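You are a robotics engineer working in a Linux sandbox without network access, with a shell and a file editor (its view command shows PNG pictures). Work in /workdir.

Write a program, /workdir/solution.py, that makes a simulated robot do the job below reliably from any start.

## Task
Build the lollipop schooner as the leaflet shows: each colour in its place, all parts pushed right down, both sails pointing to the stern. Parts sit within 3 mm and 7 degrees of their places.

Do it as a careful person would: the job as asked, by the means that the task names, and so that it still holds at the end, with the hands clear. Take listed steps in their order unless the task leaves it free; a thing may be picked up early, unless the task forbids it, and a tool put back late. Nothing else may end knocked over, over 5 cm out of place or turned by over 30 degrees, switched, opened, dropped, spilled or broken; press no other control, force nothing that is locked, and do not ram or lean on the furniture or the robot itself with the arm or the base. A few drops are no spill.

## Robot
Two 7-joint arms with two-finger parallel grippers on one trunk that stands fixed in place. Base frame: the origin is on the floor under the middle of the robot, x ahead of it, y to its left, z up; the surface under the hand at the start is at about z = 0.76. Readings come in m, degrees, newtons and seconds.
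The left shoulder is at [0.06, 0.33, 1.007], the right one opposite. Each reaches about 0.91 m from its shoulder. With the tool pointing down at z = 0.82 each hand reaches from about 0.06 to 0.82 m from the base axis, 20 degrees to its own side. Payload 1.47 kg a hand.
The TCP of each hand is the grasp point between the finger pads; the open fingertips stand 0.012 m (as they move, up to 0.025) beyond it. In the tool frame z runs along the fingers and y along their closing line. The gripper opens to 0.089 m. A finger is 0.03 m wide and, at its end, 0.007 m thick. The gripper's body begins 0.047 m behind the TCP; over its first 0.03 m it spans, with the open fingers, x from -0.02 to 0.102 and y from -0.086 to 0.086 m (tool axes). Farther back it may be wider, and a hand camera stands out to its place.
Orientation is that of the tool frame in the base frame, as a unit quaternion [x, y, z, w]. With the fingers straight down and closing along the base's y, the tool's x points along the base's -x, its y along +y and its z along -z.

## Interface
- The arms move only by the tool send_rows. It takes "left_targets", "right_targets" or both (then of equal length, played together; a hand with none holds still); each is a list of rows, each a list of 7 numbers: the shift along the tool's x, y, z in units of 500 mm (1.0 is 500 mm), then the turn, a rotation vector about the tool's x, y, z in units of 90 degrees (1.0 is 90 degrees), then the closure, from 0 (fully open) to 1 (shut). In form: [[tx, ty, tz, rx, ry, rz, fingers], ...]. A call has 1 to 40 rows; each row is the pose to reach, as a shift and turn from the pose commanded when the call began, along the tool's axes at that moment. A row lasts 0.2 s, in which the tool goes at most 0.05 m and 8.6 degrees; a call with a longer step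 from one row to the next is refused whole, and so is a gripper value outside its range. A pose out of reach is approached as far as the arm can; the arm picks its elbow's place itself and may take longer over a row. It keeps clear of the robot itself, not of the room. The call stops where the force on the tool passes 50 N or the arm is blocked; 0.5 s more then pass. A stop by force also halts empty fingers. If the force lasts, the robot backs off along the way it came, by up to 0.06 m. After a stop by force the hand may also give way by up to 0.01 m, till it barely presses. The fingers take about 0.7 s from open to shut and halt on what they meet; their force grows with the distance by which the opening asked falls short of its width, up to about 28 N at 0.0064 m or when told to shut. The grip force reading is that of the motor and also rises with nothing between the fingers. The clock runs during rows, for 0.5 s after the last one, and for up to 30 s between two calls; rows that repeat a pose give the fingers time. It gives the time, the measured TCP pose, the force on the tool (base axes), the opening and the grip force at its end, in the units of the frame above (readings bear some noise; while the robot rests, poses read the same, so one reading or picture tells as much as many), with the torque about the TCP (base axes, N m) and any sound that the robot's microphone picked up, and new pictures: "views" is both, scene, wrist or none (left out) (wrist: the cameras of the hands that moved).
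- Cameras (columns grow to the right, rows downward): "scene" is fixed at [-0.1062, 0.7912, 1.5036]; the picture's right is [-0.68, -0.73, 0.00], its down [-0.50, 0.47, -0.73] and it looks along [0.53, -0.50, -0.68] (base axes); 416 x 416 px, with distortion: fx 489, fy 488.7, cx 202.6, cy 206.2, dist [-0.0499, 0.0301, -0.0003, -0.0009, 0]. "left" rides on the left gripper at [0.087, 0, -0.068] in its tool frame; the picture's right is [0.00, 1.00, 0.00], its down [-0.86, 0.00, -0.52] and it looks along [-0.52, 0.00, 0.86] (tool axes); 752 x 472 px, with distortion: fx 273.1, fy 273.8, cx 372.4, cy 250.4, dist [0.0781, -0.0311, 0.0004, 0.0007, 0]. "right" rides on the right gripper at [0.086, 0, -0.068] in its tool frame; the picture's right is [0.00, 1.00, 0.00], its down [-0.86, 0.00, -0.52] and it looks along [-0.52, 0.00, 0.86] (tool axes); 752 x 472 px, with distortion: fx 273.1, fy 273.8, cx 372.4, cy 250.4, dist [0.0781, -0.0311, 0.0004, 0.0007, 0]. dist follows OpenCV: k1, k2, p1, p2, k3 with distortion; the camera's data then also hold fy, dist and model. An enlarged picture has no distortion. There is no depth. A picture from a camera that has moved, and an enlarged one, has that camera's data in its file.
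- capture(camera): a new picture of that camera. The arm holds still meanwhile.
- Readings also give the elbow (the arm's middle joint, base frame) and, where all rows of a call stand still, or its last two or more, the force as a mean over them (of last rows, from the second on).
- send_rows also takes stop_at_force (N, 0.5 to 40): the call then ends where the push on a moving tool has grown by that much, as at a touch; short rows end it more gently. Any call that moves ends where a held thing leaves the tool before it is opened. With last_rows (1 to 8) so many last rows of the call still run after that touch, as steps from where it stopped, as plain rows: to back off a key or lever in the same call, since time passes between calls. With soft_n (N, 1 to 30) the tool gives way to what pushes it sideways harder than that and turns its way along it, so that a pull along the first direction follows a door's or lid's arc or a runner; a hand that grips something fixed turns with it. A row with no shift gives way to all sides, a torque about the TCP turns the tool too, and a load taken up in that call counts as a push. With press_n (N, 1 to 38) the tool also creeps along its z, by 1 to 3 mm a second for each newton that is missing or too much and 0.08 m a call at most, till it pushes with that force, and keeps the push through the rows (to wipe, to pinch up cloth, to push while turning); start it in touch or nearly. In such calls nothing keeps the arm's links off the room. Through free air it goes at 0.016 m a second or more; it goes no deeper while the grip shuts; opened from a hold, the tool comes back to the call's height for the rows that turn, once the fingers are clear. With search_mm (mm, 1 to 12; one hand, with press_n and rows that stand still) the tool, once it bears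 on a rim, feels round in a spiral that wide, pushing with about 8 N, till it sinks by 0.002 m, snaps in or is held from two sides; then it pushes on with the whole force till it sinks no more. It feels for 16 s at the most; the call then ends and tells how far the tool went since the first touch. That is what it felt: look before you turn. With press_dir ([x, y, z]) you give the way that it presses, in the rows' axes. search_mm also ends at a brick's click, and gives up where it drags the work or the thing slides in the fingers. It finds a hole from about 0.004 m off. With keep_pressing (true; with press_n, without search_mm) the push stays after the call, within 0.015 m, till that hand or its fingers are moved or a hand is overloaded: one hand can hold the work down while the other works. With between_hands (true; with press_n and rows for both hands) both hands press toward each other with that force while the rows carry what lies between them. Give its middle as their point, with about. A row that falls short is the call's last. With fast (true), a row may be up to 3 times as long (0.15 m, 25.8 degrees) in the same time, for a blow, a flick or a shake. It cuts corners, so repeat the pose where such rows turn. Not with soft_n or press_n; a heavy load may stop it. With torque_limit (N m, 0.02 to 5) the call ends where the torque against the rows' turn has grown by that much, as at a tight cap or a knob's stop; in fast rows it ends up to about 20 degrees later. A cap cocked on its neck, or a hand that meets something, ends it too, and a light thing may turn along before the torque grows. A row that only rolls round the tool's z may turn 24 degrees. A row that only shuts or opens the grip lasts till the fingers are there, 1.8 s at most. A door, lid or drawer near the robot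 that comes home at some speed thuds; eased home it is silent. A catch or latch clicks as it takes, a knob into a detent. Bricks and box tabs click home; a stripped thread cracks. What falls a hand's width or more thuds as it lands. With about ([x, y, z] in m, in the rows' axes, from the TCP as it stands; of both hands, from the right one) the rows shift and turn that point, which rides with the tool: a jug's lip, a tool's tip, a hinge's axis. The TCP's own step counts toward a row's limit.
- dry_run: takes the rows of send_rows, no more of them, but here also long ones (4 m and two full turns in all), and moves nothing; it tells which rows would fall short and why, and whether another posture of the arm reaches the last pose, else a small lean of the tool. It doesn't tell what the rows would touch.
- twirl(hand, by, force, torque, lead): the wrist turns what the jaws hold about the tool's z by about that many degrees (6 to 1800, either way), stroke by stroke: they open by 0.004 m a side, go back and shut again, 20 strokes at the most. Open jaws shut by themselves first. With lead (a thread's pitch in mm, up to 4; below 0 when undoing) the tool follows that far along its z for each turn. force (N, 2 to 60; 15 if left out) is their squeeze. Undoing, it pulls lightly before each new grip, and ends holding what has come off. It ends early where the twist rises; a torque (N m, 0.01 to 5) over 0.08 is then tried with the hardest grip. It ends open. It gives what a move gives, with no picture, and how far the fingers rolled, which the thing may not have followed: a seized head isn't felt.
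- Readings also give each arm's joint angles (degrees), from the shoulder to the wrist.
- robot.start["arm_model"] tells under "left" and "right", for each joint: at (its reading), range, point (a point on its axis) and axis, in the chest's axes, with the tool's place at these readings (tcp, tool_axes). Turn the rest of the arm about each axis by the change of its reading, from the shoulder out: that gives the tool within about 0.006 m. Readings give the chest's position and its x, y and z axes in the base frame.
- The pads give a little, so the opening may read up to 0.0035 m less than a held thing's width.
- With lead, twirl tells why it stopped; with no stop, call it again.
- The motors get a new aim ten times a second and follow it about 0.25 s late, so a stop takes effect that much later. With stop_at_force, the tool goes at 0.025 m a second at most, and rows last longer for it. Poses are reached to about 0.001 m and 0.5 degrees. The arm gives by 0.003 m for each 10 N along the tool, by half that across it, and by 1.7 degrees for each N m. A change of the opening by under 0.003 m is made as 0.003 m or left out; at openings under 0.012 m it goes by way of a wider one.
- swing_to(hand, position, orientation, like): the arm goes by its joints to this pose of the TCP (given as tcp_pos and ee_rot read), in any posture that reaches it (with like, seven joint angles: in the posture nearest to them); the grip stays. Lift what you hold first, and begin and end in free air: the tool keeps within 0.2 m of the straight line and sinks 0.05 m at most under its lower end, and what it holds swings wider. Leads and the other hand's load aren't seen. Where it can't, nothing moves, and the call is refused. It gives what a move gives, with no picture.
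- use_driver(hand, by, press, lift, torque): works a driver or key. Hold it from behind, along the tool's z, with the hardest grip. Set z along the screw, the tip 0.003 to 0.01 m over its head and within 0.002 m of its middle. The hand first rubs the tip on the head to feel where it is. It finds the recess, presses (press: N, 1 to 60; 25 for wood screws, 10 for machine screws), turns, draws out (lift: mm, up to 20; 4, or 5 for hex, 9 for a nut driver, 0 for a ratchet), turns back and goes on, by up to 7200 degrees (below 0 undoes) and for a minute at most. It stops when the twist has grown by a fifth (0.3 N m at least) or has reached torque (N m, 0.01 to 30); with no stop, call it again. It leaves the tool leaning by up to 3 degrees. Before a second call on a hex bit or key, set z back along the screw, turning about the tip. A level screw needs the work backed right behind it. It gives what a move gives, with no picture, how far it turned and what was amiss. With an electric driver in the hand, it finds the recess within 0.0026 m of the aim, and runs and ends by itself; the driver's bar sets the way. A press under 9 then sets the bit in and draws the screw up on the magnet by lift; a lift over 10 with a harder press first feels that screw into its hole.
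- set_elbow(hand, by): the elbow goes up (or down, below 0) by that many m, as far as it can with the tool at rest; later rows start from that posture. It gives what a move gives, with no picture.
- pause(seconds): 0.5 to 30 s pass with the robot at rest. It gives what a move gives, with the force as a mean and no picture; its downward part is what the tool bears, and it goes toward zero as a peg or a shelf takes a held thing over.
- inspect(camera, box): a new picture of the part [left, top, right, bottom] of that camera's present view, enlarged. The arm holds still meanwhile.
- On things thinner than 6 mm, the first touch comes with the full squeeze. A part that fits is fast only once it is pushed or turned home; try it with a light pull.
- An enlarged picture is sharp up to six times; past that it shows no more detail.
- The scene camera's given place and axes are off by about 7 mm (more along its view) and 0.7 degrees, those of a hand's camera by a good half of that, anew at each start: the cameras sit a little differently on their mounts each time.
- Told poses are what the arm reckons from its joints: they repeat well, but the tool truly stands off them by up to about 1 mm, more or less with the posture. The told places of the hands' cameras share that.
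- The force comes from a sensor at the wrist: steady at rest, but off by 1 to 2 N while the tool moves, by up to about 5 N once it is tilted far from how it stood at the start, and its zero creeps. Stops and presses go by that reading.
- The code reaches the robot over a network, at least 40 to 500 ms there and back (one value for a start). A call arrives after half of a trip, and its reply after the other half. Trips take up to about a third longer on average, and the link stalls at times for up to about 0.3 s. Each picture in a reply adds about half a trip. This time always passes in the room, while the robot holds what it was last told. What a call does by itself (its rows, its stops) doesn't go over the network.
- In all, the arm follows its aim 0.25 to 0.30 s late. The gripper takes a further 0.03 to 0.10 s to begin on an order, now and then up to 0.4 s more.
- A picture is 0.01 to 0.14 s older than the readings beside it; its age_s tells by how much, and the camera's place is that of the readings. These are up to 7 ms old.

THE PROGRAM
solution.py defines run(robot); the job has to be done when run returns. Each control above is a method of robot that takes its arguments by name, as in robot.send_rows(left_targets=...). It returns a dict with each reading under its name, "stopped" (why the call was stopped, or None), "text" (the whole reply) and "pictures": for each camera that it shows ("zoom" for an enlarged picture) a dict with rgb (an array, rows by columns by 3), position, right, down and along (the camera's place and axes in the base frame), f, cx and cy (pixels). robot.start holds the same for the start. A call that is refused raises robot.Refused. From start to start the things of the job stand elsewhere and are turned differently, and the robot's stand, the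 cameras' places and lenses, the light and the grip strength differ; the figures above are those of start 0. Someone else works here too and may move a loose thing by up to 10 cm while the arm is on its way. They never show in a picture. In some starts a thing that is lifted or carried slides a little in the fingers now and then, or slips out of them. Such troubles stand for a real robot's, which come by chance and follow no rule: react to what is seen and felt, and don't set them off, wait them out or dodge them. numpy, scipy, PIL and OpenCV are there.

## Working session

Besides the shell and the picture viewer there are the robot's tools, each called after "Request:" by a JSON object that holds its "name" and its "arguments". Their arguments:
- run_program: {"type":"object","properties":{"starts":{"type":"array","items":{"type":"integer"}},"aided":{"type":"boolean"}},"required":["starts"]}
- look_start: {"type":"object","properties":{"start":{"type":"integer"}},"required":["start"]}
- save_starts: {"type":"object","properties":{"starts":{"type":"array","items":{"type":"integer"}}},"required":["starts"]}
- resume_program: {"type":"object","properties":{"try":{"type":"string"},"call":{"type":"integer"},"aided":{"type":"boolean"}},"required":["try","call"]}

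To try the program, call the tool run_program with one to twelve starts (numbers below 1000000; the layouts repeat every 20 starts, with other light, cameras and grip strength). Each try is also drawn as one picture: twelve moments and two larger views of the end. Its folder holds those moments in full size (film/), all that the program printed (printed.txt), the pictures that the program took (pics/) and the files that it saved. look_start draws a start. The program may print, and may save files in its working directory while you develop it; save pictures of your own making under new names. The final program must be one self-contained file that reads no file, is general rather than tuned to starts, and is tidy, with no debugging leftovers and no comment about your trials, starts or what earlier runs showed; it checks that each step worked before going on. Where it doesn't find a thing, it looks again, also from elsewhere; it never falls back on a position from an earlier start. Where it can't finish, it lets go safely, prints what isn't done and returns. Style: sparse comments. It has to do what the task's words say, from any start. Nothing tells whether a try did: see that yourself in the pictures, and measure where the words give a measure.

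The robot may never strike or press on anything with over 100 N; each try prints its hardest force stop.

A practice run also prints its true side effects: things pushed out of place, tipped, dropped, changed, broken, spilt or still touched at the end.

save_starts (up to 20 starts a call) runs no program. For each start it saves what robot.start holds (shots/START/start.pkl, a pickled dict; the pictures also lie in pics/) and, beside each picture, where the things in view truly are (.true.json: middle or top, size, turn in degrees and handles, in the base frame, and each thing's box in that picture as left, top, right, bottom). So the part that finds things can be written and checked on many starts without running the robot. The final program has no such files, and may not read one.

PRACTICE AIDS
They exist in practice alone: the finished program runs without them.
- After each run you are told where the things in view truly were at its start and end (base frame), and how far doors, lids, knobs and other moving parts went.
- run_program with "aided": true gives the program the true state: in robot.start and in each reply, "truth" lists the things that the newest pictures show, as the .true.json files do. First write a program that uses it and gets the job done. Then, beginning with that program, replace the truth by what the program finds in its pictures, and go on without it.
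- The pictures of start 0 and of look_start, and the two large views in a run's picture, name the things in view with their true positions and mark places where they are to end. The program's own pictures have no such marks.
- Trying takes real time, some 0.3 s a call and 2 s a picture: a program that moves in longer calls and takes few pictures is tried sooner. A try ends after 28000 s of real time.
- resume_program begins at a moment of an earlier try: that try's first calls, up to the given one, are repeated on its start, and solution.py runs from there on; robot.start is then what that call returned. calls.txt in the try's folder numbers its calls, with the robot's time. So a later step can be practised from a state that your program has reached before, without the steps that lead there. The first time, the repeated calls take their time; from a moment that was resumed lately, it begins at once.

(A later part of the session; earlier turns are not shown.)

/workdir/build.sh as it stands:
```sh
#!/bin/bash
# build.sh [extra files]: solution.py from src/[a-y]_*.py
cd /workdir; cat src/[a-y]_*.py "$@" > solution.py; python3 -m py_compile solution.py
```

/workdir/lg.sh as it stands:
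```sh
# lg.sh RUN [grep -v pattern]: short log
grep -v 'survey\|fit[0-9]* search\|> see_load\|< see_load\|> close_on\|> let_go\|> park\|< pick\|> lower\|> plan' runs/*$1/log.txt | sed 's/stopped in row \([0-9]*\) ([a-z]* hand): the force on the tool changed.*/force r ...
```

```bash
cd /workdir; cat src/i_plan.py; cat src/zdev.py
```

```text
# ---------------------------------------------------------------- choosing how to hold a part

# Closing direction; width, middle and reach of the faces gripped, and spacing of the pinches (mm); a cost.
PATCHES = {
    'rudder': [(Y, 14, (-6, 0, 8), 19, 3, 0), (Y, 6, (-29, 0, -24), 14, 3, 0.6),
               (X, 38, (-6, 0, 8), 8, 2, 0.3), (X, 24, (-29, 0, -30), 8, 2, 0)],
    'cabin': [(Y, 42, (0, 0, 24), 27, 4, 0), (X, 54, (0, 0, 24), 21, 4, 0.3)],
    'lifebuoy': [(level(a), 40, (0, 0, 0), 5, 3, 0) for a in range(0, 90, 15)] + [(Z, 12, (15, 0, 0), 6, 4, 1.5)],
    'mast': [(Y, 10, (0, 0, 97), 52, 6, 0), (Y, 16, (0, 0, 22), 22, 5, 0)],
    'lollipop': [(level(90, rise), 26, (0, 0, 0), 3, 3, rise / 40 - 1.5) for rise in (0, 25, 50)] + [(Y, 4, (0, 0, -39), 25, 3, 0.3)],
    'sail': [(Y, 3.4, (-40, 0, 42), 42, 6, 0), (Y, 18, (0, 0, 25), 25, 5, 0.3), (Z, 50, (0, 0, 25), 9, 3, 1.5)],
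    'pennant': [(level(a), 14, (0, 0, 10), 10, 3, abs(a - 90) / 100) for a in (60, 90, 120)]
    + [(Y, 2, (-23, 0, 10), 16, 3, 0.8), (Z, 21, (0, 0, 10.5), 7, 3, 1)]}
GAPE, STANDOFF = 10 * MM, 0.055

Pinches = collections.namedtuple('Pinches', 'tools widths costs families')
Choice = collections.namedtuple('Choice', 'cost arm width tool poses')


def symmetries(kind):
    """The turns that leave the part looking the same."""
    count = 24 if SHAPES[kind].round else {'cabin': 2, 'lifebuoy': 4}.get(kind, 1)
    turns = [turn(Z, 360 * k / count) for k in range(count)]
    return np.array(turns + [T @ turn(X, 180) for T in turns if kind == 'lifebuoy'])


def nearest_like(kind, goal, T):
    """The pose that is as good as `goal` and turned least from T."""
    if SHAPES[kind].round:
        return frame(goal[:3, 3], goal[:3, 2], T[:3, 1])
    return min(goal @ symmetries(kind), key=lambda G: gap(G, T)[1])


@functools.cache
def pinches_of(kind):
    """Tool poses, in the part's frame, at which the pads get a good hold on it."""
    def plane(half, spacing):
        count = int(half / spacing)
        return spacing * MM * np.mgrid[-count:count + 1, 0:1, -count:count + 1].reshape(3, -1).T

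    shape, rows = SHAPES[kind], []
    surface = np.vstack([shape.skin[:, :3], shape.cloud])
    margin = 1.5 * MM
    for number, (closing, width, middle, reach, spacing, cost) in enumerate(PATCHES[kind.split()[-1]]):
        base, width = frame(np.array(middle) * MM, X if closing[2] else -Z, closing), width * MM
        patch, spots = plane(reach, max(1, spacing - 3)), plane(1.2 * reach + 15, spacing) + MM * Z
        patch = patch[np.max([shape.distance(apply(base, patch + s * Y * width / 2), 0.01) for s in (-1, 1)], 0) < 0.35 * MM]
        proud = apply(inv(base), surface)
        proud = proud[np.abs(np.abs(proud[:, 1]) - width / 2 - 0.0117) < 0.011] * [1, 0, 1]
        proud = proud[thin_out(proud, 1.5 * MM)]
        for degrees in range(0, 181 if shape.round and not closing[2] else 360, 15):
            R = turn(Y, degrees)
            inner, outer = (points @ R[:3, :3] - spots[:, None] for points in (patch, proud))
            clash = ((np.abs(outer[..., 0]) < 0.0155 + margin) & (outer[..., 2] < margin)).any(1)
            covered = (np.abs(inner[..., 0]) < 0.0138) & (np.abs(inner[..., 2] + 0.0195) < 0.018) & ~clash[:, None]
            for k in np.flatnonzero(covered.any(1)):
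                points = inner[k, covered[k]]
                size, (x, _, z), contact = norm(points.std(0)) / MM, points.mean(0), apply(base, patch[covered[k]].mean(0))
                if size > 2.1 and z > -0.022 and (abs(x) < 0.005 or (abs(x) < 0.011 and z > -0.009)):
                    price = cost + 7 / size ** 2 + 15 * abs(x) - 1.5 * MM / z + 8 * norm(contact[:2])
                    rows += [(base @ R @ pose(spots[k] - tip_reach(width) * Z) @ turn(Z, flip), width, price,
                              (number, degrees, flip, contact[2] // 0.025)) for flip in (0, 180)]
    tools, widths, costs, families = map(np.array, zip(*rows))
    return Pinches(tools, widths, costs, np.unique(families, axis=0, return_inverse=True)[1].ravel())


def pinch_of(arm):
    return Pinches(inv(arm.grip)[None], np.array([arm.pinch]), np.zeros(1), np.zeros(1, int))


def fingertips(width):
    return np.array(box((-0.0155, 0.0155), (-width / 2 - 0.007, width / 2 + 0.007), (tip_reach(width),)))


class Site:
    """A pose at which a hand is to take or leave a part, and what each pinch would cost there.

    The part comes or goes over a vertical stretch `lift`. It may be let go up to `slack` too high.
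    """

    def __init__(self, arms, part, T, pinches, lift, slack=None, margin=2 * MM):
        self.arms, self.room, self.pinches, self.lift, self.margin = arms, arms[0].room, pinches, lift, margin
        self.gape = 5 * margin
        self.things = [t for t in self.room.things if t is not part]
        self.part, self.leaving = Thing(part.kind, T), slack is not None
        self.poses = poses = T @ symmetries(part.kind) @ pinches.tools[:, None]
        tilt = angle(poses[..., :3, 2], -Z)
        cost = np.where(tilt < 100, (tilt / 65) ** 2, np.inf)
        relief = Relief(self.room, self.things, T[:3, 3], 0.26)
        for width in np.unique(pinches.widths):
            k = np.isfinite(cost) & (pinches.widths == width)[:, None]
            tips = np.vstack([fingertips(width), fingertips(width + self.gape)])
            short = np.maximum(0, 0.9 * margin - relief.height_over(apply(poses[k], tips)).min(1))
            cost[k] += np.where(short > (slack or 1.5 * MM), np.inf, 60 * short)
            poses[k] = moved(poses[k], short[:, None] * Z)
        k = np.isfinite(cost)
        keys = np.round(poses[k][:, :3, :3] * 20 + 0.123).reshape(-1, 9) @ 41.0 ** np.arange(9)
        self.rough, self.attitude = cost, np.full(cost.shape, -1)
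        _, firsts, self.attitude[k] = np.unique(keys, return_index=True, return_inverse=True)
        self.strain = np.array([[0.4 * arm.chain.postures(P, 10)[1].min(initial=np.inf) for P in poses[k][firsts]] + [np.inf]
                                for arm in arms])
        self.tried = np.zeros(self.strain.shape, bool)
        self.extra = np.full(cost.shape, np.nan)
        self.doubt = np.zeros((pinches.families.max() + 1, cost.shape[1]))

    def costs(self):
        return self.rough + self.strain[:, self.attitude] + np.where(np.isnan(self.extra), self.doubt[self.pinches.families], self.extra)

    def crowding(self, poses, width):
        """What it costs that the hand comes near other things, shut and lifting or open and backing off."""
        shut, wide = hand_shape(round(width, 4)), hand_shape(round(width + self.gape, 4))
        stages = [(wide, -share * STANDOFF * poses[:, :3, 2], 1 + 3 * share) for share in (0, 0.35, 0.7, 1)]
        stages += [(shut, share * self.lift * Z, 1 + share) for share in (0, 0.3, 0.6, 1)]
        room, things = np.full(len(poses), 0.008), self.things + [self.arms[0].realm, self.arms[0].other.realm]
        for shape, shifts, need in stages:
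            k = room >= self.margin
            P = moved(poses, shifts)[k]
            room[k] = np.minimum(room[k], self.room.clearance(shape, P, things, 0.008 * need) / need + 0.5 * MM)
        k = room >= self.margin
        room[k] *= clearance(wide, poses[k], [self.part], 0.002) > 0.0005
        return np.where(room >= self.margin, 0.003 / np.maximum(room, self.margin) - 0.375, np.inf)

    def check(self, a, i, j):
        """The true costs of arms a with pinches i in their symmetric forms j."""
        new, attitudes = np.isnan(self.extra[i, j]), self.attitude[i, j]
        for width in np.unique(self.pinches.widths[i[new]]):
            k = new & (self.pinches.widths[i] == width)
            self.extra[i[k], j[k]] = extra = self.crowding(self.poses[i[k], j[k]], width)
            np.add.at(self.doubt, (self.pinches.families[i[k]], j[k]), np.where(np.isinf(extra), 0.1, 0.15))
        for k in np.flatnonzero(np.isfinite(self.extra[i, j])):
            key = a[k], attitudes[k]
            if not self.tried[key]:
                self.tried[key] = True
                self.strain[key] = 0.4 * self.approach(self.arms[a[k]], self.poses[i[k], j[k]])[1]
        return self.rough[i, j] + self.strain[a, attitudes] + self.extra[i, j]

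    def approach(self, arm, T, near=None):
        """A posture from which the arm can do its straight moves round the tool pose T, and its cost."""
        stops = [backed(T, STANDOFF), T, shifted(T, self.lift * Z)]
        first, *others = stops[::-1] if self.leaving else stops
        return arm.posture(first, self.things + [arm.foot, arm.other.realm], others, near)

    def widest(self, arm):
        """How much the hand can open where it stands."""
        gapes = [g for g in (GAPE, 0.7 * GAPE) if clearance(arm.hand(width=arm.pinch + g).shape, arm.T[None], self.things)[0] > MM]
        return max(gapes, default=self.gape)

    def handy(self, arm):
        """For the one pinch that the arm has: the best posture to begin from."""
        j = np.flatnonzero(np.isfinite(self.costs()[0, 0]))
        costs = self.check(0 * j, 0 * j, j)
        options = [(cost, *self.approach(arm, self.poses[0, k], arm.q)) for cost, k in zip(costs, j) if np.isfinite(cost)]
        return min(options, key=lambda o: o[0] + 0.3 * o[2], default=(0, None))[1]


def choose(pinches, sites, wanted=25, rounds=30):
    """Ways to serve all the sites with one pinch, cheapest first."""
    arms, found = sites[0].arms, []
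    spent = np.zeros((len(arms), len(pinches.costs)))
    for turn_ in range(rounds):
        costs = [site.costs() for site in sites]
        total = spent + pinches.costs + sum(c.min(2) for c in costs) - RNG.gumbel(0, 0.2, spent.shape)
        order = np.argsort(total, axis=None)[:40 + 6 * turn_]
        a, i = np.unravel_index(order[np.isfinite(total.flat[order])], total.shape)
        if not len(i) or (len(found) >= wanted and turn_ > 2):
            break
        variants = [c[a, i].argmin(1) for c in costs]
        total = pinches.costs[i] + sum(site.check(a, i, j) for site, j in zip(sites, variants))
        for k in np.flatnonzero(np.isfinite(total)):
            spent[a[k], pinches.families == pinches.families[i[k]]] += 0.3
            spent[a[k], i[k]] = np.inf
            found.append(Choice(total[k], arms[a[k]], pinches.widths[i[k]], pinches.tools[i[k]],
                                [site.poses[i[k], j[k]] for site, j in zip(sites, variants)]))
    return sorted(found, key=lambda choice: choice.cost)


def varied(choices):
    """The choices in order of cost, but with like ones put off."""
    counts, ranked = collections.Counter(), []
    for c in choices:
        key = (c.arm.side, c.width, *np.round(c.tool[:3, 2] * 2), *np.round(apply(c.tool, 0.024 * Z) / 0.008))
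        ranked.append((c.cost + 1.5 * counts[key], c))
        counts[key] += 1
    return [c for _, c in sorted(ranked, key=lambda o: o[0])]


def reachable(choice, sites):
    return all(site.approach(choice.arm, T)[0] is not None for site, T in zip(sites, choice.poses))


def handover_room(tools, width, held, held_width):
    """How near the taking hand, at each of the tool poses, comes to the giving one."""
    wide, giver = hand_shape(round(width + GAPE, 4)), Thing('hand', held, hand_shape(round(held_width, 4)))
    opened = [Thing('hand', backed(held, d), hand_shape(round(held_width + GAPE, 4))) for d in (0, 0.02)]
    room = clearance(wide, tools, [giver], 0.008)
    for shape, shift, things in ((hand_shape(round(width, 4)), 0, opened), (wide, 0.02, [giver]), (wide, STANDOFF, [giver])):
        k = room > 0
        room[k] = np.minimum(room[k], clearance(shape, moved(tools[k], -shift * tools[k, :3, 2]), things, 0.008))
    return room


class Handover(Site):
    """The other hand as a site: it holds the part with tool pose `held`. Poses are in the part's frame."""

    def __init__(self, target, giver, held, held_width):
        self.arms, self.pinches, self.held, self.held_width = target.arms, target.pinches, held, held_width
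        self.poses = symmetries(target.part.kind) @ self.pinches.tools[:, None]
        apart = angle(self.poses[..., :3, 2], held[:3, 2])
        self.rough = np.where(apart > 55, (apart / 100 - 1) ** 2, np.inf)
        self.strain = np.array([[np.inf if arm is giver else 0] for arm in self.arms])
        self.attitude, self.tried = np.zeros(apart.shape, int), np.ones(self.strain.shape, bool)
        self.extra, self.doubt = np.full(apart.shape, np.nan), np.zeros(target.doubt.shape)

    def crowding(self, poses, width):
        room = handover_room(poses, width, self.held, self.held_width)
        return np.where(room > 2.8 * MM, 0.006 / np.maximum(room, MM) - 0.75, np.inf)


def handovers(target, giver, part, held, held_width):
    """Yields choices for the other hand that serve the target, with the postures in which the hands meet."""
    for choice in choose(target.pinches, [target, Handover(target, giver, held, held_width)], 8, 14)[:8]:
        if postures := reachable(choice, [target]) and meeting(giver, part, held, choice.poses[1]):
            yield choice, postures


def meeting(giver, part, held, tool):
    """Postures in which one arm holds the part out and the other stands ready to take it."""
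    taker, room = giver.other, giver.room
    things = [t for t in room.things if t is not part] + [giver.foot, taker.foot]
    a, b = held[:3, 2], tool[:3, 2]
    middle = frame((held[:3, 3] + tool[:3, 3]) / 2, a + b - 0.05 * (held[:3, 0] + tool[:3, 0]), a - b)
    across = unit(taker.chain.shoulder - giver.chain.shoulder)
    options = []
    for _ in range(150):
        spot = np.array([max(room.front + RNG.uniform(0.09, 0.2), 0.36), RNG.uniform(-0.2, 0.3), room.table + RNG.uniform(0.12, 0.33)])
        T = frame(spot, -Z, across) @ twist(np.r_[0, 0, 0, RNG.normal(0, [0.3, 0.4, 0.5])]) @ inv(middle)
        cost = sum(arm.chain.postures(T @ G, 10)[1].min(initial=np.inf) for arm, G in ((giver, held), (taker, tool)))
        options.append((cost + 8 * spot[2], T))
    for cost, T in sorted((o for o in options if np.isfinite(o[0])), key=lambda o: o[0])[:25]:
        stops = [[T @ G, backed(T @ G, STANDOFF)] for G in (held, tool)]
        if min(room.clearance(hand_shape(0.04), np.concatenate(stops), things, 0.03).min(),
               room.clearance(part.shape, T[None], things, 0.03)[0]) < 0.025:
            continue
        give = giver.posture(stops[0][0], things + [taker.realm], stops[0][1:], giver.q)[0]
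        if give is not None:
            take = taker.posture(stops[1][1], things + giver.body(give)[:-1], stops[1][:1], taker.q)[0]
            if take is not None:
                return give, take
    return None


def free_space(room, part, poses):
    """For each pose of the lying part, in what share of the ways it could slide without meeting anything."""
    others = [t for t in room.things if t is not part]
    free, total = np.ones((8, len(poses)), bool), 0
    for distance in (4, 9, 15, 23):
        slid = np.array([moved(poses, MM * (distance * level(a) + 3 * Z)) for a in range(0, 360, 45)])[free]
        on_table = apply(slid, [part.shape.middle])[:, 0, 0] > room.front
        free[free] = (room.clearance(part.shape, slid, others, MM) > 0) & on_table
        total = total + free.mean(0) / 4
    return total


def resting_places(room, part, downs):
    """Poses in which the part touches a free, flat spot with one of its directions `downs` down, the best first."""
    model, centre = Model(part.kind), np.array([room.front + 0.2, part.middle[1] / 2 + 0.05, 0])
    poses = np.array([pose(centre + RNG.uniform(-1, 1, 3) * [0.15, 0.45, 0]) @ turn(Z, RNG.uniform(0, 360))
                      @ aligning(down, -Z) @ pose(-model.centre) for down in RNG.choice(downs, 1500)])
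    relief, points = Relief(room, room.things, centre, 0.6), apply(poses, model.rim)
    poses = moved(poses, -relief.height_over(points).min(1)[:, None] * Z)
    ground = -relief.height_over(round_about(points, 0.008).reshape(len(poses), -1, 3) * [1, 1, 0])
    flat = (np.ptp(ground, axis=1) < MM) & (ground[:, 0] < room.table + 0.012) & (points[..., 0].min(1) > room.front + 0.04)
    poses = poses[flat & (room.depth(points).max(1) < -0.04)][:120]
    merit = free_space(room, part, poses)
    poses, merit = poses[merit > 0.7], merit[merit > 0.7]
    return poses[np.argsort(norm(poses[:, :2, 3] - part.middle[:2], axis=1) - 4 * merit - 0.5 * poses[:, 2, 2])]


def ways_to_drag(arms, part):
    """Yields an arm, its posture, a pose of its shut fingers on top of the part and a shift into the open."""
    room, hand = arms[0].room, hand_shape(0)
    others, skin = [t for t in room.things if t is not part], apply(part.T, part.shape.skin[:, :3])
    top = skin[(skin[:, 2] - 0.15 * norm((skin - apply(part.T, Model(part.kind).centre))[:, :2], axis=1)).argmax()]
    tools = np.array([frame(top, -Z, level(a)) @ turn(X, lean) @ pose([x, 0.007 * np.sign(lean), -tip_reach(0)])
                      for lean in (0, 25, -25) for x in (0, 0.01, -0.01) for a in range(0, 360, 20)])
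    shifts = np.array([d * level(a) for d in (0.012, 0.02, 0.032) for a in range(0, 360, 20)])
    here = np.tile(part.T, (len(shifts), 1, 1))
    clear = np.all([room.clearance(part.shape, moved(here, s * shifts + 3 * MM * Z), others, MM) > 0 for s in (0.3, 0.6, 1)], 0)
    clear &= part.middle[0] + shifts[:, 0] > room.front + 0.015
    merit = free_space(room, part, moved(here, shifts)) - 3 * norm(shifts, axis=1) + RNG.normal(0, 0.02, len(shifts))
    for shift in shifts[clear][np.argsort(-merit[clear])][:10]:
        gaps = np.min([room.clearance(hand, moved(tools, d), others, 0.006) for d in (0 * Z, shift / 2, shift, 0.025 * Z, 0.05 * Z)], 0)
        for T in tools[np.argsort(-gaps, kind='stable')[:(gaps > 1.5 * MM).sum()]][:40]:
            options = [(*arm.posture(shifted(T, 0.05 * Z), others + [arm.foot, arm.other.realm], [T, shifted(T, shift)], arm.q), arm) for arm in arms]
            q, _, arm = min(options, key=lambda o: o[1])
            if q is not None:
                yield arm, q, T, shift


import pickle, time, traceback, sys, os
np.set_printoptions(precision=1,suppress=True,linewidth=200)
LOGF=open('log.txt','w',buffering=1); DEV=dict(n=0,t=0,depth=0,truth=[],fit=0,t0=time.time(),B=None,cpu=0)
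os.makedirs('ov',exist_ok=True)
def log(*a): print(f"{DEV['n']:4d} {DEV['t']:5.0f} "+'  '*DEV['depth']+' '.join(map(str,a)),file=LOGF)
NAMES={'boat hull':'hull','red rudder':'rudder','white cabin':'cabin','small lifebuoy':'lifebuoy'}
class Spy:
    def __init__(s,r): s.r=r; s.start=r.start; s.Refused=r.Refused
    def __getattr__(s,k):
        def f(**kw):
            DEV['n']+=1
            try: r=getattr(s.r,k)(**kw)
            except s.r.Refused as e: log('REFUSED',k,str(e)[:200]); raise
            DEV['t']=r.get('time',DEV['t'])
            if r.get('truth') and r.get('pictures'): DEV['truth']=r['truth']
            if r.get('stopped') or 'press_n' in kw: log('STOP',k,str(r.get('stopped'))[:150],{a:b for a,b in kw.items() if 'targets' not in a and a not in('like','position','orientation')})
            for l in r.get('text','').split('\n'):
                if any(w in l.lower() for w in ('click','thud','sound','heard','crack')): log('SOUND',l[:150])
            return r
        return f
def terr(t):
    c=[u for u in DEV['truth'] if NAMES.get(u['name'],u['name'])==t.kind]
    if not c: return ''
    u=min(c,key=lambda u:norm(t.middle-u['centre']))
    return f"err{(t.middle-u['centre'])*1e3} tilt {angle(t.T[:3,2],Z):.0f}/{u['tilt']}"
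def overlay(view,things,scene):
    im=np.clip(view.rgb,0,255).astype('uint8')
    for t in things:
        P,n,c,_=outline(t,view,scene,2000)
        if len(P):
            for u in np.round(view.project(apply(t.T,P))[0]).astype(int): im[u[1]-1:u[1]+1,u[0]-1:u[0]+1]=(0,255,0)
    return im
_fit=fit
def fit(priors,views,scene,*a,**k):
    before={t:t.T for t in priors}; _fit(priors,views,scene,*a,**k)
    who=sys._getframe(1).f_code.co_name
    if who=='refit': who=sys._getframe(2).f_code.co_name
    if who=='best': return
    DEV['fit']+=1
    for t in priors:
        d=t.middle-apply(before[t],t.shape.middle)
        log(f"fit{DEV['fit']} {who} {t.kind} sup {t.support:.2f}/{t.lines} moved{d*1e3} {gap(before[t],t.T)[1]:.1f}deg {terr(t)}")
    if who!='look_over':
        sc=list(priors)+[t for t in scene if t not in priors]
        ims=[cv2.resize(overlay(v,list(priors),sc),(752,472)) for v in views[:12]]
        ims+=[0*ims[0]]*(len(ims)%2*(len(ims)>1))
        cv2.imwrite(f"ov/{DEV['fit']:03d}_{who}.jpg",np.vstack([np.hstack(ims[i:i+2]) for i in range(0,len(ims),2)])[...,::-1])
def brief(a):
    if isinstance(a,Thing): return a.kind
    if isinstance(a,Arm): return a.side
    if isinstance(a,Place): return a.name
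    if isinstance(a,Choice): return f"{a.arm.side} cost {a.cost:.1f} w{a.width*1e3:.0f} tilts {[round(angle(T[:3,2],-Z)) for T in a.poses]} at{a.tool[:3,3]*1e3}"
    if isinstance(a,(bool,np.bool_,str)) or a is None: return str(a)
    if isinstance(a,(float,int)): return f'{a:.3g}'
    if isinstance(a,tuple): return ' '.join(map(brief,a))
    if isinstance(a,np.ndarray) and a.shape==(3,): return str(a*1e3)
    return ''
def dump():
    B=DEV['B']; th=[t for t in B.room.things if t.kind in SHAPES]
    pickle.dump(dict(things=[(t.kind,t.T) for t in th],inside=B.room.inside,front=B.room.front,mounted={p.name:th.index(t) for p,t in B.mounted.items()},
        missing=[(t.kind,t.T) for t in B.missing],arms=[dict(q=a.q,T=a.T,width=a.width,closure=a.closure,pinch=a.pinch,grip=a.grip,mount=a.mount,balance=a.balance,load=th.index(a.load) if a.load else None) for a in B.arms]),open(f"state{DEV['n']}.pkl",'wb'))
def restore(B,f):
    S=pickle.load(open(f,'rb')); B.room.things=th=[Thing(*t) for t in S['things']]; B.room.inside,B.room.front=S['inside'],S['front']
    B.hull=th[0]; B.boards=th[1:3]; B.mounted={p:th[S['mounted'][p.name]] for p in PLACES if p.name in S['mounted']}; B.missing=[Thing(*t) for t in S['missing']]
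    for a,d in zip(B.arms,S['arms']): a.__dict__.update(d); a.load=None if d['load'] is None else th[d['load']]
def trace(cls,name):
    f=getattr(cls,name,None)
    if f is None: return
    def g(s,*a,**k):
        if cls is not Arm: DEV['B']=s
        log('>',name,brief(s) if cls is Arm else '',brief(a)); DEV['depth']+=1; c=time.process_time()
        try: r=f(s,*a,**k)
        except Trouble as e:
            if not hasattr(e,'logged'): log('TROUBLE',e); e.logged=1; dump()
            raise
        finally: DEV['depth']-=1
        x=''
        if name=='close_on': x=f"width {a[0].width*1e3:.1f}"
        if name=='lower': x=f"left {(a[0].T-a[2])[:3,3]*1e3} F{a[0].force} w{a[0].width*1e3:.1f}"
        if name=='verify': dump()
        if name=='verify' and a[-1] in s.mounted: e=s.error(a[-1],s.mounted[a[-1]]); x=f"high {e[0]*1e3:.1f} aside {e[1]*1e3:.1f} twist {e[2]:.1f} lean {e[3]:.1f}"
        if x or r is not None or time.process_time()-c>8: log('<',name,brief(r),x,f'cpu {time.process_time()-c:.0f}')
        return r
    setattr(cls,name,g)
for n_ in 'survey look_over find_again locate plan pick close_on pass_on insert lower let_go mount verify see_load recover set_down drag free adjust check_all'.split(): trace(Builder,n_)
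trace(Arm,'park')
class Cap(BaseException): pass
_attempt=Builder.attempt
def attempt(s,*a):
    if s.tries['trouble']>=DEV.get('cap',5) or time.time()-DEV['t0']>2600: log('CAP'); dump(); raise Cap()
    return _attempt(s,*a)
Builder.attempt=attempt
def run(robot):
    try:
        B=Builder(Spy(robot))
        if os.path.exists('/workdir/hook.py'): exec(open('/workdir/hook.py').read(),globals(),dict(B=B,robot=robot))
        else: B.build()
    except Cap: print('CAP')
    except BaseException: log(traceback.format_exc()); print(traceback.format_exc()[-600:])
    log('END real',round(time.time()-DEV['t0']),'cpu',round(time.process_time()))
    print('calls',DEV['n'],'time',round(DEV['t']),'real',round(time.time()-DEV['t0']),'cpu',round(time.process_time()))
```

```bash
cd /workdir; bash lg.sh 023_start22 | grep -n -i 'lollipop\|STOP\|close_on' | cut -c1-150 | sed -n 1,120p; cat runs/023_start22/calls.txt | sed -n 228,250p | cut -c1-220
```

```text
6: 37 78 < close_on True width 38.1
9: 54 109 < close_on True width 13.9
16: 69 129 STOP send_rows force row 5
17: 70 148 STOP send_rows None {'press_n': 8, 'search_mm': 4, 'press_dir': [0.004401121477751577, 0.00509904471969582, 0.9999773146790302]}
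29: 84 169 < close_on True width 41.8
36: 100 191 STOP send_rows force row 6
48: 114 212 < close_on True width 38.1
54: 127 231 STOP send_rows force row 7
67: 140 252 < close_on True width 9.9
73: 153 273 STOP send_rows force row 10
85: 166 297 < close_on True width 9.9
91: 177 311 STOP send_rows force row 5
92: 178 315 STOP send_rows stopped in row 3 (left hand): it sank and bears again, or is held from two sides
101: 182 318 > mount red lollipop aft port lollipop right cost 1.9 w26 tilts [4, 38] at[12.4 -6.6 14.1]
102: 182 318 > pick red lollipop right cost 1.9 w26 tilts [4, 38] at[12.4 -6.6 14.1]
104: 187 335 fit26 look_again red lollipop sup 0.82/260 moved[ 0.2 -1.2 0.3] 1.4deg err[ 1.2 -1.1 0. ] tilt 40/41
105: 189 339 < close_on True width 25.7
106: 192 346 > insert right aft port lollipop 
107: 196 349 fit27 see_load red lollipop sup 0.73/448 moved[0.5 0.6 0.2] 3.0deg err[ 0.7 -0.2 -1. ] tilt 2/2
109: 199 352 fit28 see_load red lollipop sup 0.71/433 moved[-0.1 0.1 0.1] 0.4deg err[ 1.1 -0.2 -1.1] tilt 1/2
113: 202 358 > verify right aft port lollipop
114: 204 358 fit29 verify red lollipop sup 0.74/417 moved[-0.4 -0.5 -0.4] 1.6deg err[ 0.8 -0.7 -0. ] tilt 1/0
119: 204 358 > mount teal lollipop fore port lollipop right cost 2.9 w26 tilts [16, 75] at[16.6 -0. 13.8]
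120: 204 358 > pick teal lollipop right cost 2.9 w26 tilts [16, 75] at[16.6 -0. 13.8]
122: 208 374 fit30 look_again teal lollipop sup 0.77/256 moved[ 0.3 -0.2 0.3] 0.6deg err[ 1. -0.9 0.4] tilt 89/90
123: 210 378 < close_on True width 25.7
124: 214 386 > insert right fore port lollipop 
125: 217 388 fit31 see_load teal lollipop sup 0.71/436 moved[-0.6 1. -1.7] 0.7deg err[ 1. 1.1 -0.6] tilt 1/1
127: 220 390 fit32 see_load teal lollipop sup 0.69/450 moved[ 0. -0. 0.1] 0.1deg err[ 0.8 1.4 -1.7] tilt 0/0
131: 223 396 > verify right fore port lollipop
132: 225 396 fit33 verify teal lollipop sup 0.77/441 moved[-0.2 -0.5 -0.4] 1.4deg err[ 1.4 0. -0.9] tilt 0/0
136: 225 396 > mount teal lollipop aft starboard lollipop left cost 1.1 w4 tilts [7] at[ 16.4 0. -48. ]
137: 225 396 > pick teal lollipop left cost 1.1 w4 tilts [7] at[ 16.4 0. -48. ]
139: 233 415 fit34 look_again teal lollipop sup 0.77/260 moved[0.4 0.4 0.1] 1.0deg err[0.5 1. 0.3] tilt 89/90
140: 235 420 < close_on True width 3.7
141: 236 423 > pass_on left aft starboard lollipop
142: 243 432 fit35 see_load teal lollipop sup 0.59/489 moved[-0. 0.3 -1.3] 1.7deg err[0.7 0.5 0.5] tilt 83/82
143: 245 438 < close_on True width 25.7
146: 257 456 > insert right aft starboard lollipop 
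147: 260 458 fit36 see_load teal lollipop sup 0.70/472 moved[ 0.8 -0.2 0.6] 1.0deg err[ 0.5 -0.7 -0.3] tilt 1/1
149: 263 461 fit37 see_load teal lollipop sup 0.70/482 moved[0.3 0.1 0. ] 0.9deg err[0.1 0.2 0.2] tilt 0/0
151: 264 464 STOP send_rows force row 10
154: 266 467 > verify right aft starboard lollipop
155: 268 467 fit38 verify teal lollipop sup 0.73/453 moved[-1.6 -1.1 0.2] 2.3deg err[0.4 0.5 0.5] tilt 2/3
159: 268 467 > mount red lollipop fore starboard lollipop right cost 2.5 w26 tilts [19, 75] at[18.2 -0. 8. ]
160: 268 467 > pick red lollipop right cost 2.5 w26 tilts [19, 75] at[18.2 -0. 8. ]
162: 274 480 fit39 look_again red lollipop sup 0.76/259 moved[ 0.4 -0.8 1.1] 1.3deg err[ 1.3 -1.7 1. ] tilt 89/90
163: 276 484 < close_on True width 25.1
164: 283 498 > insert right fore starboard lollipop 
165: 286 500 fit40 see_load red lollipop sup 0.73/423 moved[ 0.7 1.4 -0.8] 1.0deg err[ 1.8 -0.4 -0.8] tilt 0/1
167: 290 504 fit41 see_load red lollipop sup 0.71/455 moved[ 0.1 0.1 -0.2] 0.3deg err[ 1.9 -1.1 -1.4] tilt 0/0
169: 291 506 STOP send_rows force row 5
171: 294 507 fit42 see_load red lollipop sup 0.73/443 moved[ 0.5 -0.1 0.2] 1.0deg err[ 1.8 -0.1 -1. ] tilt 1/1
173: 295 510 STOP send_rows force row 10
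176: 297 514 > verify right fore starboard lollipop
177: 299 514 fit43 verify red lollipop sup 0.79/422 moved[-0.8 -0.5 -0.6] 2.0deg err[ 0.9 -1.1 -0.7] tilt 0/0
185: 313 538 < close_on True width 2.8
191: 325 558 STOP send_rows force row 34
203: 337 577 < close_on True width 3.1
209: 349 599 STOP send_rows force row 34
221: 369 636 < close_on True width 13.9
237: 392 676 STOP send_rows force row 14
238: 393 679 STOP send_rows None {'press_n': 3, 'press_dir': [-0.0015115796006826832, 0.42328833631144547, 0.9059937634828397]}
247: 413 713 STOP send_rows force row 16
248: 414 716 STOP send_rows None {'press_n': 3, 'press_dir': [0.005673577254476745, 0.00564156835600297, 0.9999679911015261]}
258: 433 746 < close_on True width 20.8
261: 448 773 < close_on True width 13.6
265: 461 795 < close_on True width 2.8
272: 475 813 STOP send_rows force row 8
289: 496 842 fit75 check_all red lollipop sup 0.79/181 moved[-0. -0.2 -0. ] 1.4deg err[-0.3 0.6 -1.1] tilt 1/0
290: 496 842 fit76 check_all teal lollipop sup 0.81/186 moved[ 0. -0. -0.2] 2.2deg err[-0. 0.3 -1.5] tilt 1/0
291: 496 842 fit77 check_all teal lollipop sup 0.80/144 moved[ 0.4 0.4 -1.6] 3.0deg err[ 0.1 1.1 -1.9] tilt 5/3
292: 496 842 fit78 check_all red lollipop sup 0.80/92 moved[-0.8 -0.3 -0.4] 1.1deg err[-0.4 -0.1 -1.6] tilt 1/0
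228 409.5 s swing_to
229 411.0 s swing_to
230 413.0 s swing_to
231 414.9 s swing_to
232 415.0 s inspect
233 418.6 s send_rows
234 419.8 s send_rows
235 423.0 s send_rows
236 425.4 s swing_to
237 426.8 s swing_to
238 428.2 s swing_to
239 430.4 s swing_to
240 432.3 s swing_to
241 432.4 s inspect
242 432.6 s inspect
243 436.6 s send_rows
244 437.6 s send_rows
245 438.6 s send_rows
246 440.6 s send_rows
247 443.4 s swing_to
248 445.1 s swing_to
249 446.7 s swing_to
250 448.0 s swing_to
```

```bash
cd /workdir; ls runs | tail -30
```

```text
017_start23
017_start24
017_start25
017_start26
017_start27
017_start28
017_start29
018_start28
018_start30
018_start31
018_start32
018_start33
018_start34
018_start35
018_start36
018_start37
018_start38
018_start39
019_start32
019_start33
020_start31
020_start36
021_start51
021_start56
022_start32
022_start34
023_start22
023_start23
023_start26
023_start35
```

```bash
cd /workdir; echo "print('idle')" > hook.py; ./build.sh src/zdev.py; cat runs/023_start22/printed.txt | tail; ls runs/023_start22 | head -40; ls runs/022_start34 | head -5;  bash lg.sh 022_start34 | grep -i 'lollipop\|STOP\|close_on' | cut -c1-150 | grep -v 'fit' | sed -n 1,80p
```

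```text
The schooner is built.
calls 497 time 845 real 1003 cpu 137
calls.txt
film
film.png
log.txt
ov
pics
printed.txt
solution.py
state104.pkl
state131.pkl
state157.pkl
state182.pkl
state204.pkl
state225.pkl
state268.pkl
state299.pkl
state330.pkl
state356.pkl
state386.pkl
state482.pkl
state74.pkl
calls.txt
film
film.png
log.txt
ov
 36 68 < close_on True width 38.0
 48 88 STOP send_rows force row 5
 77 167 STOP send_rows force row 7
 97 208 < close_on True width 14.0
 98 210 STOP send_rows force row 6
 120 252 < close_on True width 42.1
 134 275 STOP send_rows force row 5
 138 280 STOP send_rows force row 5
 139 284 STOP send_rows stopped in row 3 (right hand): it sank and bears again, or is held from two sides
 159 318 < close_on True width 38.0
 169 336 STOP send_rows force row 6
 183 360 < close_on True width 9.9
 196 384 STOP send_rows force row 10
 210 408 < close_on True width 9.6
 219 423 STOP send_rows force row 10
 226 432 > pick red lollipop right cost 1.9 w26 tilts [10, 75] at[19.8 -0. 2.2]
 234 453 < close_on True width 25.5
 241 476 STOP send_rows force row 13
 243 479 > locate red lollipop
 253 498 > pick red lollipop right cost 1.9 w26 tilts [21, 60] at[17.4 -0. 3.1]
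 259 517 < close_on True width 25.5
 265 538 STOP send_rows force row 13
 267 541 > locate red lollipop
 277 559 > pick red lollipop right cost 1.9 w26 tilts [8, 75] at[17.6 -0. -1.5]
 283 576 < close_on True width 25.5
 292 600 STOP send_rows force row 13
 294 603 > locate red lollipop
 304 622 > pick red lollipop right cost 1.5 w26 tilts [37, 45] at[20.3 -0. 7.5]
 309 640 < close_on True width 25.5
 314 651 > insert right aft port lollipop 
 327 669 > verify right aft port lollipop
 329 669 > pick teal lollipop right cost 0.6 w26 tilts [13, 15] at[ 5.1 -0. 19. ]
 337 685 > pick teal lollipop right cost 0.5 w26 tilts [13, 15] at[10.9 -0. 17.4]
 342 703 < close_on True width 24.7
 346 712 > insert right fore port lollipop 
 353 720 STOP send_rows force row 10
 355 724 > verify right fore port lollipop
 357 724 > pick teal lollipop right cost 4.1 w26 tilts [25, 56] at[ 12.4 -11.9 10. ]
 364 739 < close_on True width 25.2
 370 752 > insert right aft starboard lollipop 
 380 768 > verify right aft starboard lollipop
 382 768 > pick red lollipop right cost 0.9 w4 tilts [16] at[ 11.9 0. -57.7]
 388 787 < close_on True width 3.6
 389 790 > pass_on right fore starboard lollipop
 402 816 < close_on True width 25.5
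 415 850 STOP send_rows force row 13
 417 853 > locate red lollipop
 429 880 > pick red lollipop left cost 4.0 w26 tilts [51, 30] at[17.6 -0. 12.5]
 437 900 < close_on True width 25.5
 445 916 > insert left fore starboard lollipop 
 453 928 STOP send_rows force row 10
 455 931 > verify left fore starboard lollipop
 462 943 < close_on True width 3.1
 489 996 STOP send_rows force row 13
 509 1035 < close_on True width 49.9
 523 1062 < close_on True width 2.9
 539 1094 STOP send_rows force row 34
 543 1101 STOP send_rows force row 4
 554 1121 STOP send_rows force row 13
 555 1123 < close_on True width 2.9
 567 1148 STOP send_rows force row 34
 569 1151 STOP send_rows force row 8
 585 1178 < close_on True width 14.0
 619 1237 < close_on True width 2.3
 630 1255 STOP send_rows force row 8
 647 1282 > verify left aft starboard lollipop
 655 1301 > verify left fore starboard lollipop
 679 1337 < close_on True width 2.9
 680 1339 STOP send_rows force row 2
 705 1379 > verify left fore starboard lollipop
 739 1432 < close_on True width 3.1
 740 1433 STOP send_rows force row 2
 771 1483 > verify left fore starboard lollipop
 788 1512 < close_on True width 2.9
 934 1758 STOP send_rows force row 13
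 955 1799 < close_on True width 2.9
1098 2039 STOP send_rows force row 12
1117 2075 < close_on True width 2.9
1265 2326 STOP send_rows force row 13
1287 2366 < close_on True width 2.9
```

Request:
{"name": "resume_program", "arguments": {"try": "023_start22", "call": 246, "aided": true}}

```text
start 22: the program ran to its end; ended at 441 s after 0 calls; force stops 0; side effects: boat lollipop broken; boat lollipop is still touched; picture: runs/024_start22/film.png
truly, at the start (base frame, m): boat hull middle [0.497, 0.251, 0.789], turned -102.0 degrees; mast middle [0.418, 0.584, 0.867], turned -89.0 degrees; red sail middle [0.565, 0.5, 0.817], turned -89.0 degrees; yellow pennant middle [0.442, 0.453, 0.779], turned 44.0 degrees; mast middle [0.42, 0.509, 0.867], turned -89.0 degrees; white sail middle [0.5, 0.508, 0.817], turned -89.0 degrees; blue pennant middle [0.449, 0.585, 0.779], turned 101.0 degrees; red lollipop middle [0.618, 0.041, 0.782], turned -174.0 degrees; teal lollipop middle [0.548, -0.026, 0.782], turned 7.0 degrees; teal lollipop middle [0.558, -0.181, 0.782], turned -143.0 degrees; red lollipop middle [0.621, -0.117, 0.79], turned 167.0 degrees; white cabin middle [0.379, 0.036, 0.783], turned 94.0 degrees; small lifebuoy middle [0.421, -0.083, 0.775], turned 166.0 degrees; red rudder middle [0.509, 0.058, 0.774], turned 4.0 degrees; rigging board middle [0.489, 0.565, 0.782], turned -89.0 degrees; lollipop board middle [0.512, -0.065, 0.785], turned -90.0 degrees
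truly, at the end (base frame, m): boat hull middle [0.494, 0.251, 0.789], turned -102.0 degrees; mast middle [0.499, 0.276, 0.881], turned 147.0 degrees; red sail middle [0.565, 0.5, 0.817], turned -89.0 degrees; yellow pennant middle [0.442, 0.453, 0.779], turned 44.0 degrees; mast middle [0.478, 0.176, 0.881], turned -135.0 degrees; white sail middle [0.5, 0.508, 0.817], turned -89.0 degrees; blue pennant middle [0.449, 0.585, 0.779], turned 101.0 degrees; red lollipop middle [0.618, 0.041, 0.782], turned -174.0 degrees; teal lollipop middle [0.493, -0.159, 0.913], turned 6.0 degrees; teal lollipop middle [0.517, 0.2, 0.825], turned -155.0 degrees; red lollipop middle [0.528, 0.248, 0.825], turned 103.0 degrees; white cabin middle [0.511, 0.332, 0.827], turned -102.0 degrees; small lifebuoy middle [0.512, 0.333, 0.842], turned -102.0 degrees; red rudder middle [0.525, 0.398, 0.799], turned -102.0 degrees; lollipop board middle [0.512, -0.065, 0.785], turned -90.0 degrees; striped menu card middle [0.727, -0.204, 0.799], turned -121.0 degrees
Traceback (most recent call last):
  File "solution.py", line 2363, in run
    B=Builder(Spy(robot))
  File "solution.py", line 1721, in __init__
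    self.arms = left, right = [Arm(robot, side, self.room) for side in ('left', 'right')]
                               ~~~^^^^^^^^^^^^^^^^^^^^^^^^
  File "solution.py", line 816, in __init__
    self.lens = start['pictures'][side]
                ~~~~~~~~~~~~~~~~~^^^^^^
KeyError: 'left'

calls 0 time 0 real 397 cpu 1
```

Request:
{"name": "resume_program", "arguments": {"try": "023_start22", "call": 242, "aided": true}}

```text
start 22: the program ran to its end; ended at 433 s after 0 calls; force stops 0; side effects: boat lollipop is still touched; picture: runs/025_start22/film.png
truly, at the start (base frame, m): boat hull middle [0.497, 0.251, 0.789], turned -102.0 degrees; mast middle [0.418, 0.584, 0.867], turned -89.0 degrees; red sail middle [0.565, 0.5, 0.817], turned -89.0 degrees; yellow pennant middle [0.442, 0.453, 0.779], turned 44.0 degrees; mast middle [0.42, 0.509, 0.867], turned -89.0 degrees; white sail middle [0.5, 0.508, 0.817], turned -89.0 degrees; blue pennant middle [0.449, 0.585, 0.779], turned 101.0 degrees; red lollipop middle [0.618, 0.041, 0.782], turned -174.0 degrees; teal lollipop middle [0.548, -0.026, 0.782], turned 7.0 degrees; teal lollipop middle [0.558, -0.181, 0.782], turned -143.0 degrees; red lollipop middle [0.621, -0.117, 0.79], turned 167.0 degrees; white cabin middle [0.379, 0.036, 0.783], turned 94.0 degrees; small lifebuoy middle [0.421, -0.083, 0.775], turned 166.0 degrees; red rudder middle [0.509, 0.058, 0.774], turned 4.0 degrees; rigging board middle [0.489, 0.565, 0.782], turned -89.0 degrees; lollipop board middle [0.512, -0.065, 0.785], turned -90.0 degrees
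truly, at the end (base frame, m): boat hull middle [0.494, 0.251, 0.789], turned -102.0 degrees; mast middle [0.499, 0.276, 0.881], turned 147.0 degrees; red sail middle [0.565, 0.5, 0.817], turned -89.0 degrees; yellow pennant middle [0.442, 0.453, 0.779], turned 44.0 degrees; mast middle [0.478, 0.176, 0.881], turned -135.0 degrees; white sail middle [0.5, 0.508, 0.817], turned -89.0 degrees; blue pennant middle [0.449, 0.585, 0.779], turned 101.0 degrees; red lollipop middle [0.618, 0.041, 0.782], turned -174.0 degrees; teal lollipop middle [0.492, -0.159, 0.913], turned 7.0 degrees; teal lollipop middle [0.517, 0.2, 0.825], turned -155.0 degrees; red lollipop middle [0.528, 0.248, 0.825], turned 103.0 degrees; white cabin middle [0.511, 0.332, 0.827], turned -102.0 degrees; small lifebuoy middle [0.512, 0.333, 0.842], turned -102.0 degrees; red rudder middle [0.525, 0.398, 0.799], turned -102.0 degrees; lollipop board middle [0.512, -0.065, 0.785], turned -90.0 degrees; striped menu card middle [0.727, -0.204, 0.799], turned -121.0 degrees
Traceback (most recent call last):
  File "solution.py", line 2363, in run
    B=Builder(Spy(robot))
  File "solution.py", line 1721, in __init__
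    self.arms = left, right = [Arm(robot, side, self.room) for side in ('left', 'right')]
                               ~~~^^^^^^^^^^^^^^^^^^^^^^^^
  File "solution.py", line 816, in __init__
    self.lens = start['pictures'][side]
                ~~~~~~~~~~~~~~~~~^^^^^^
KeyError: 'left'

calls 0 time 0 real 319 cpu 1
```

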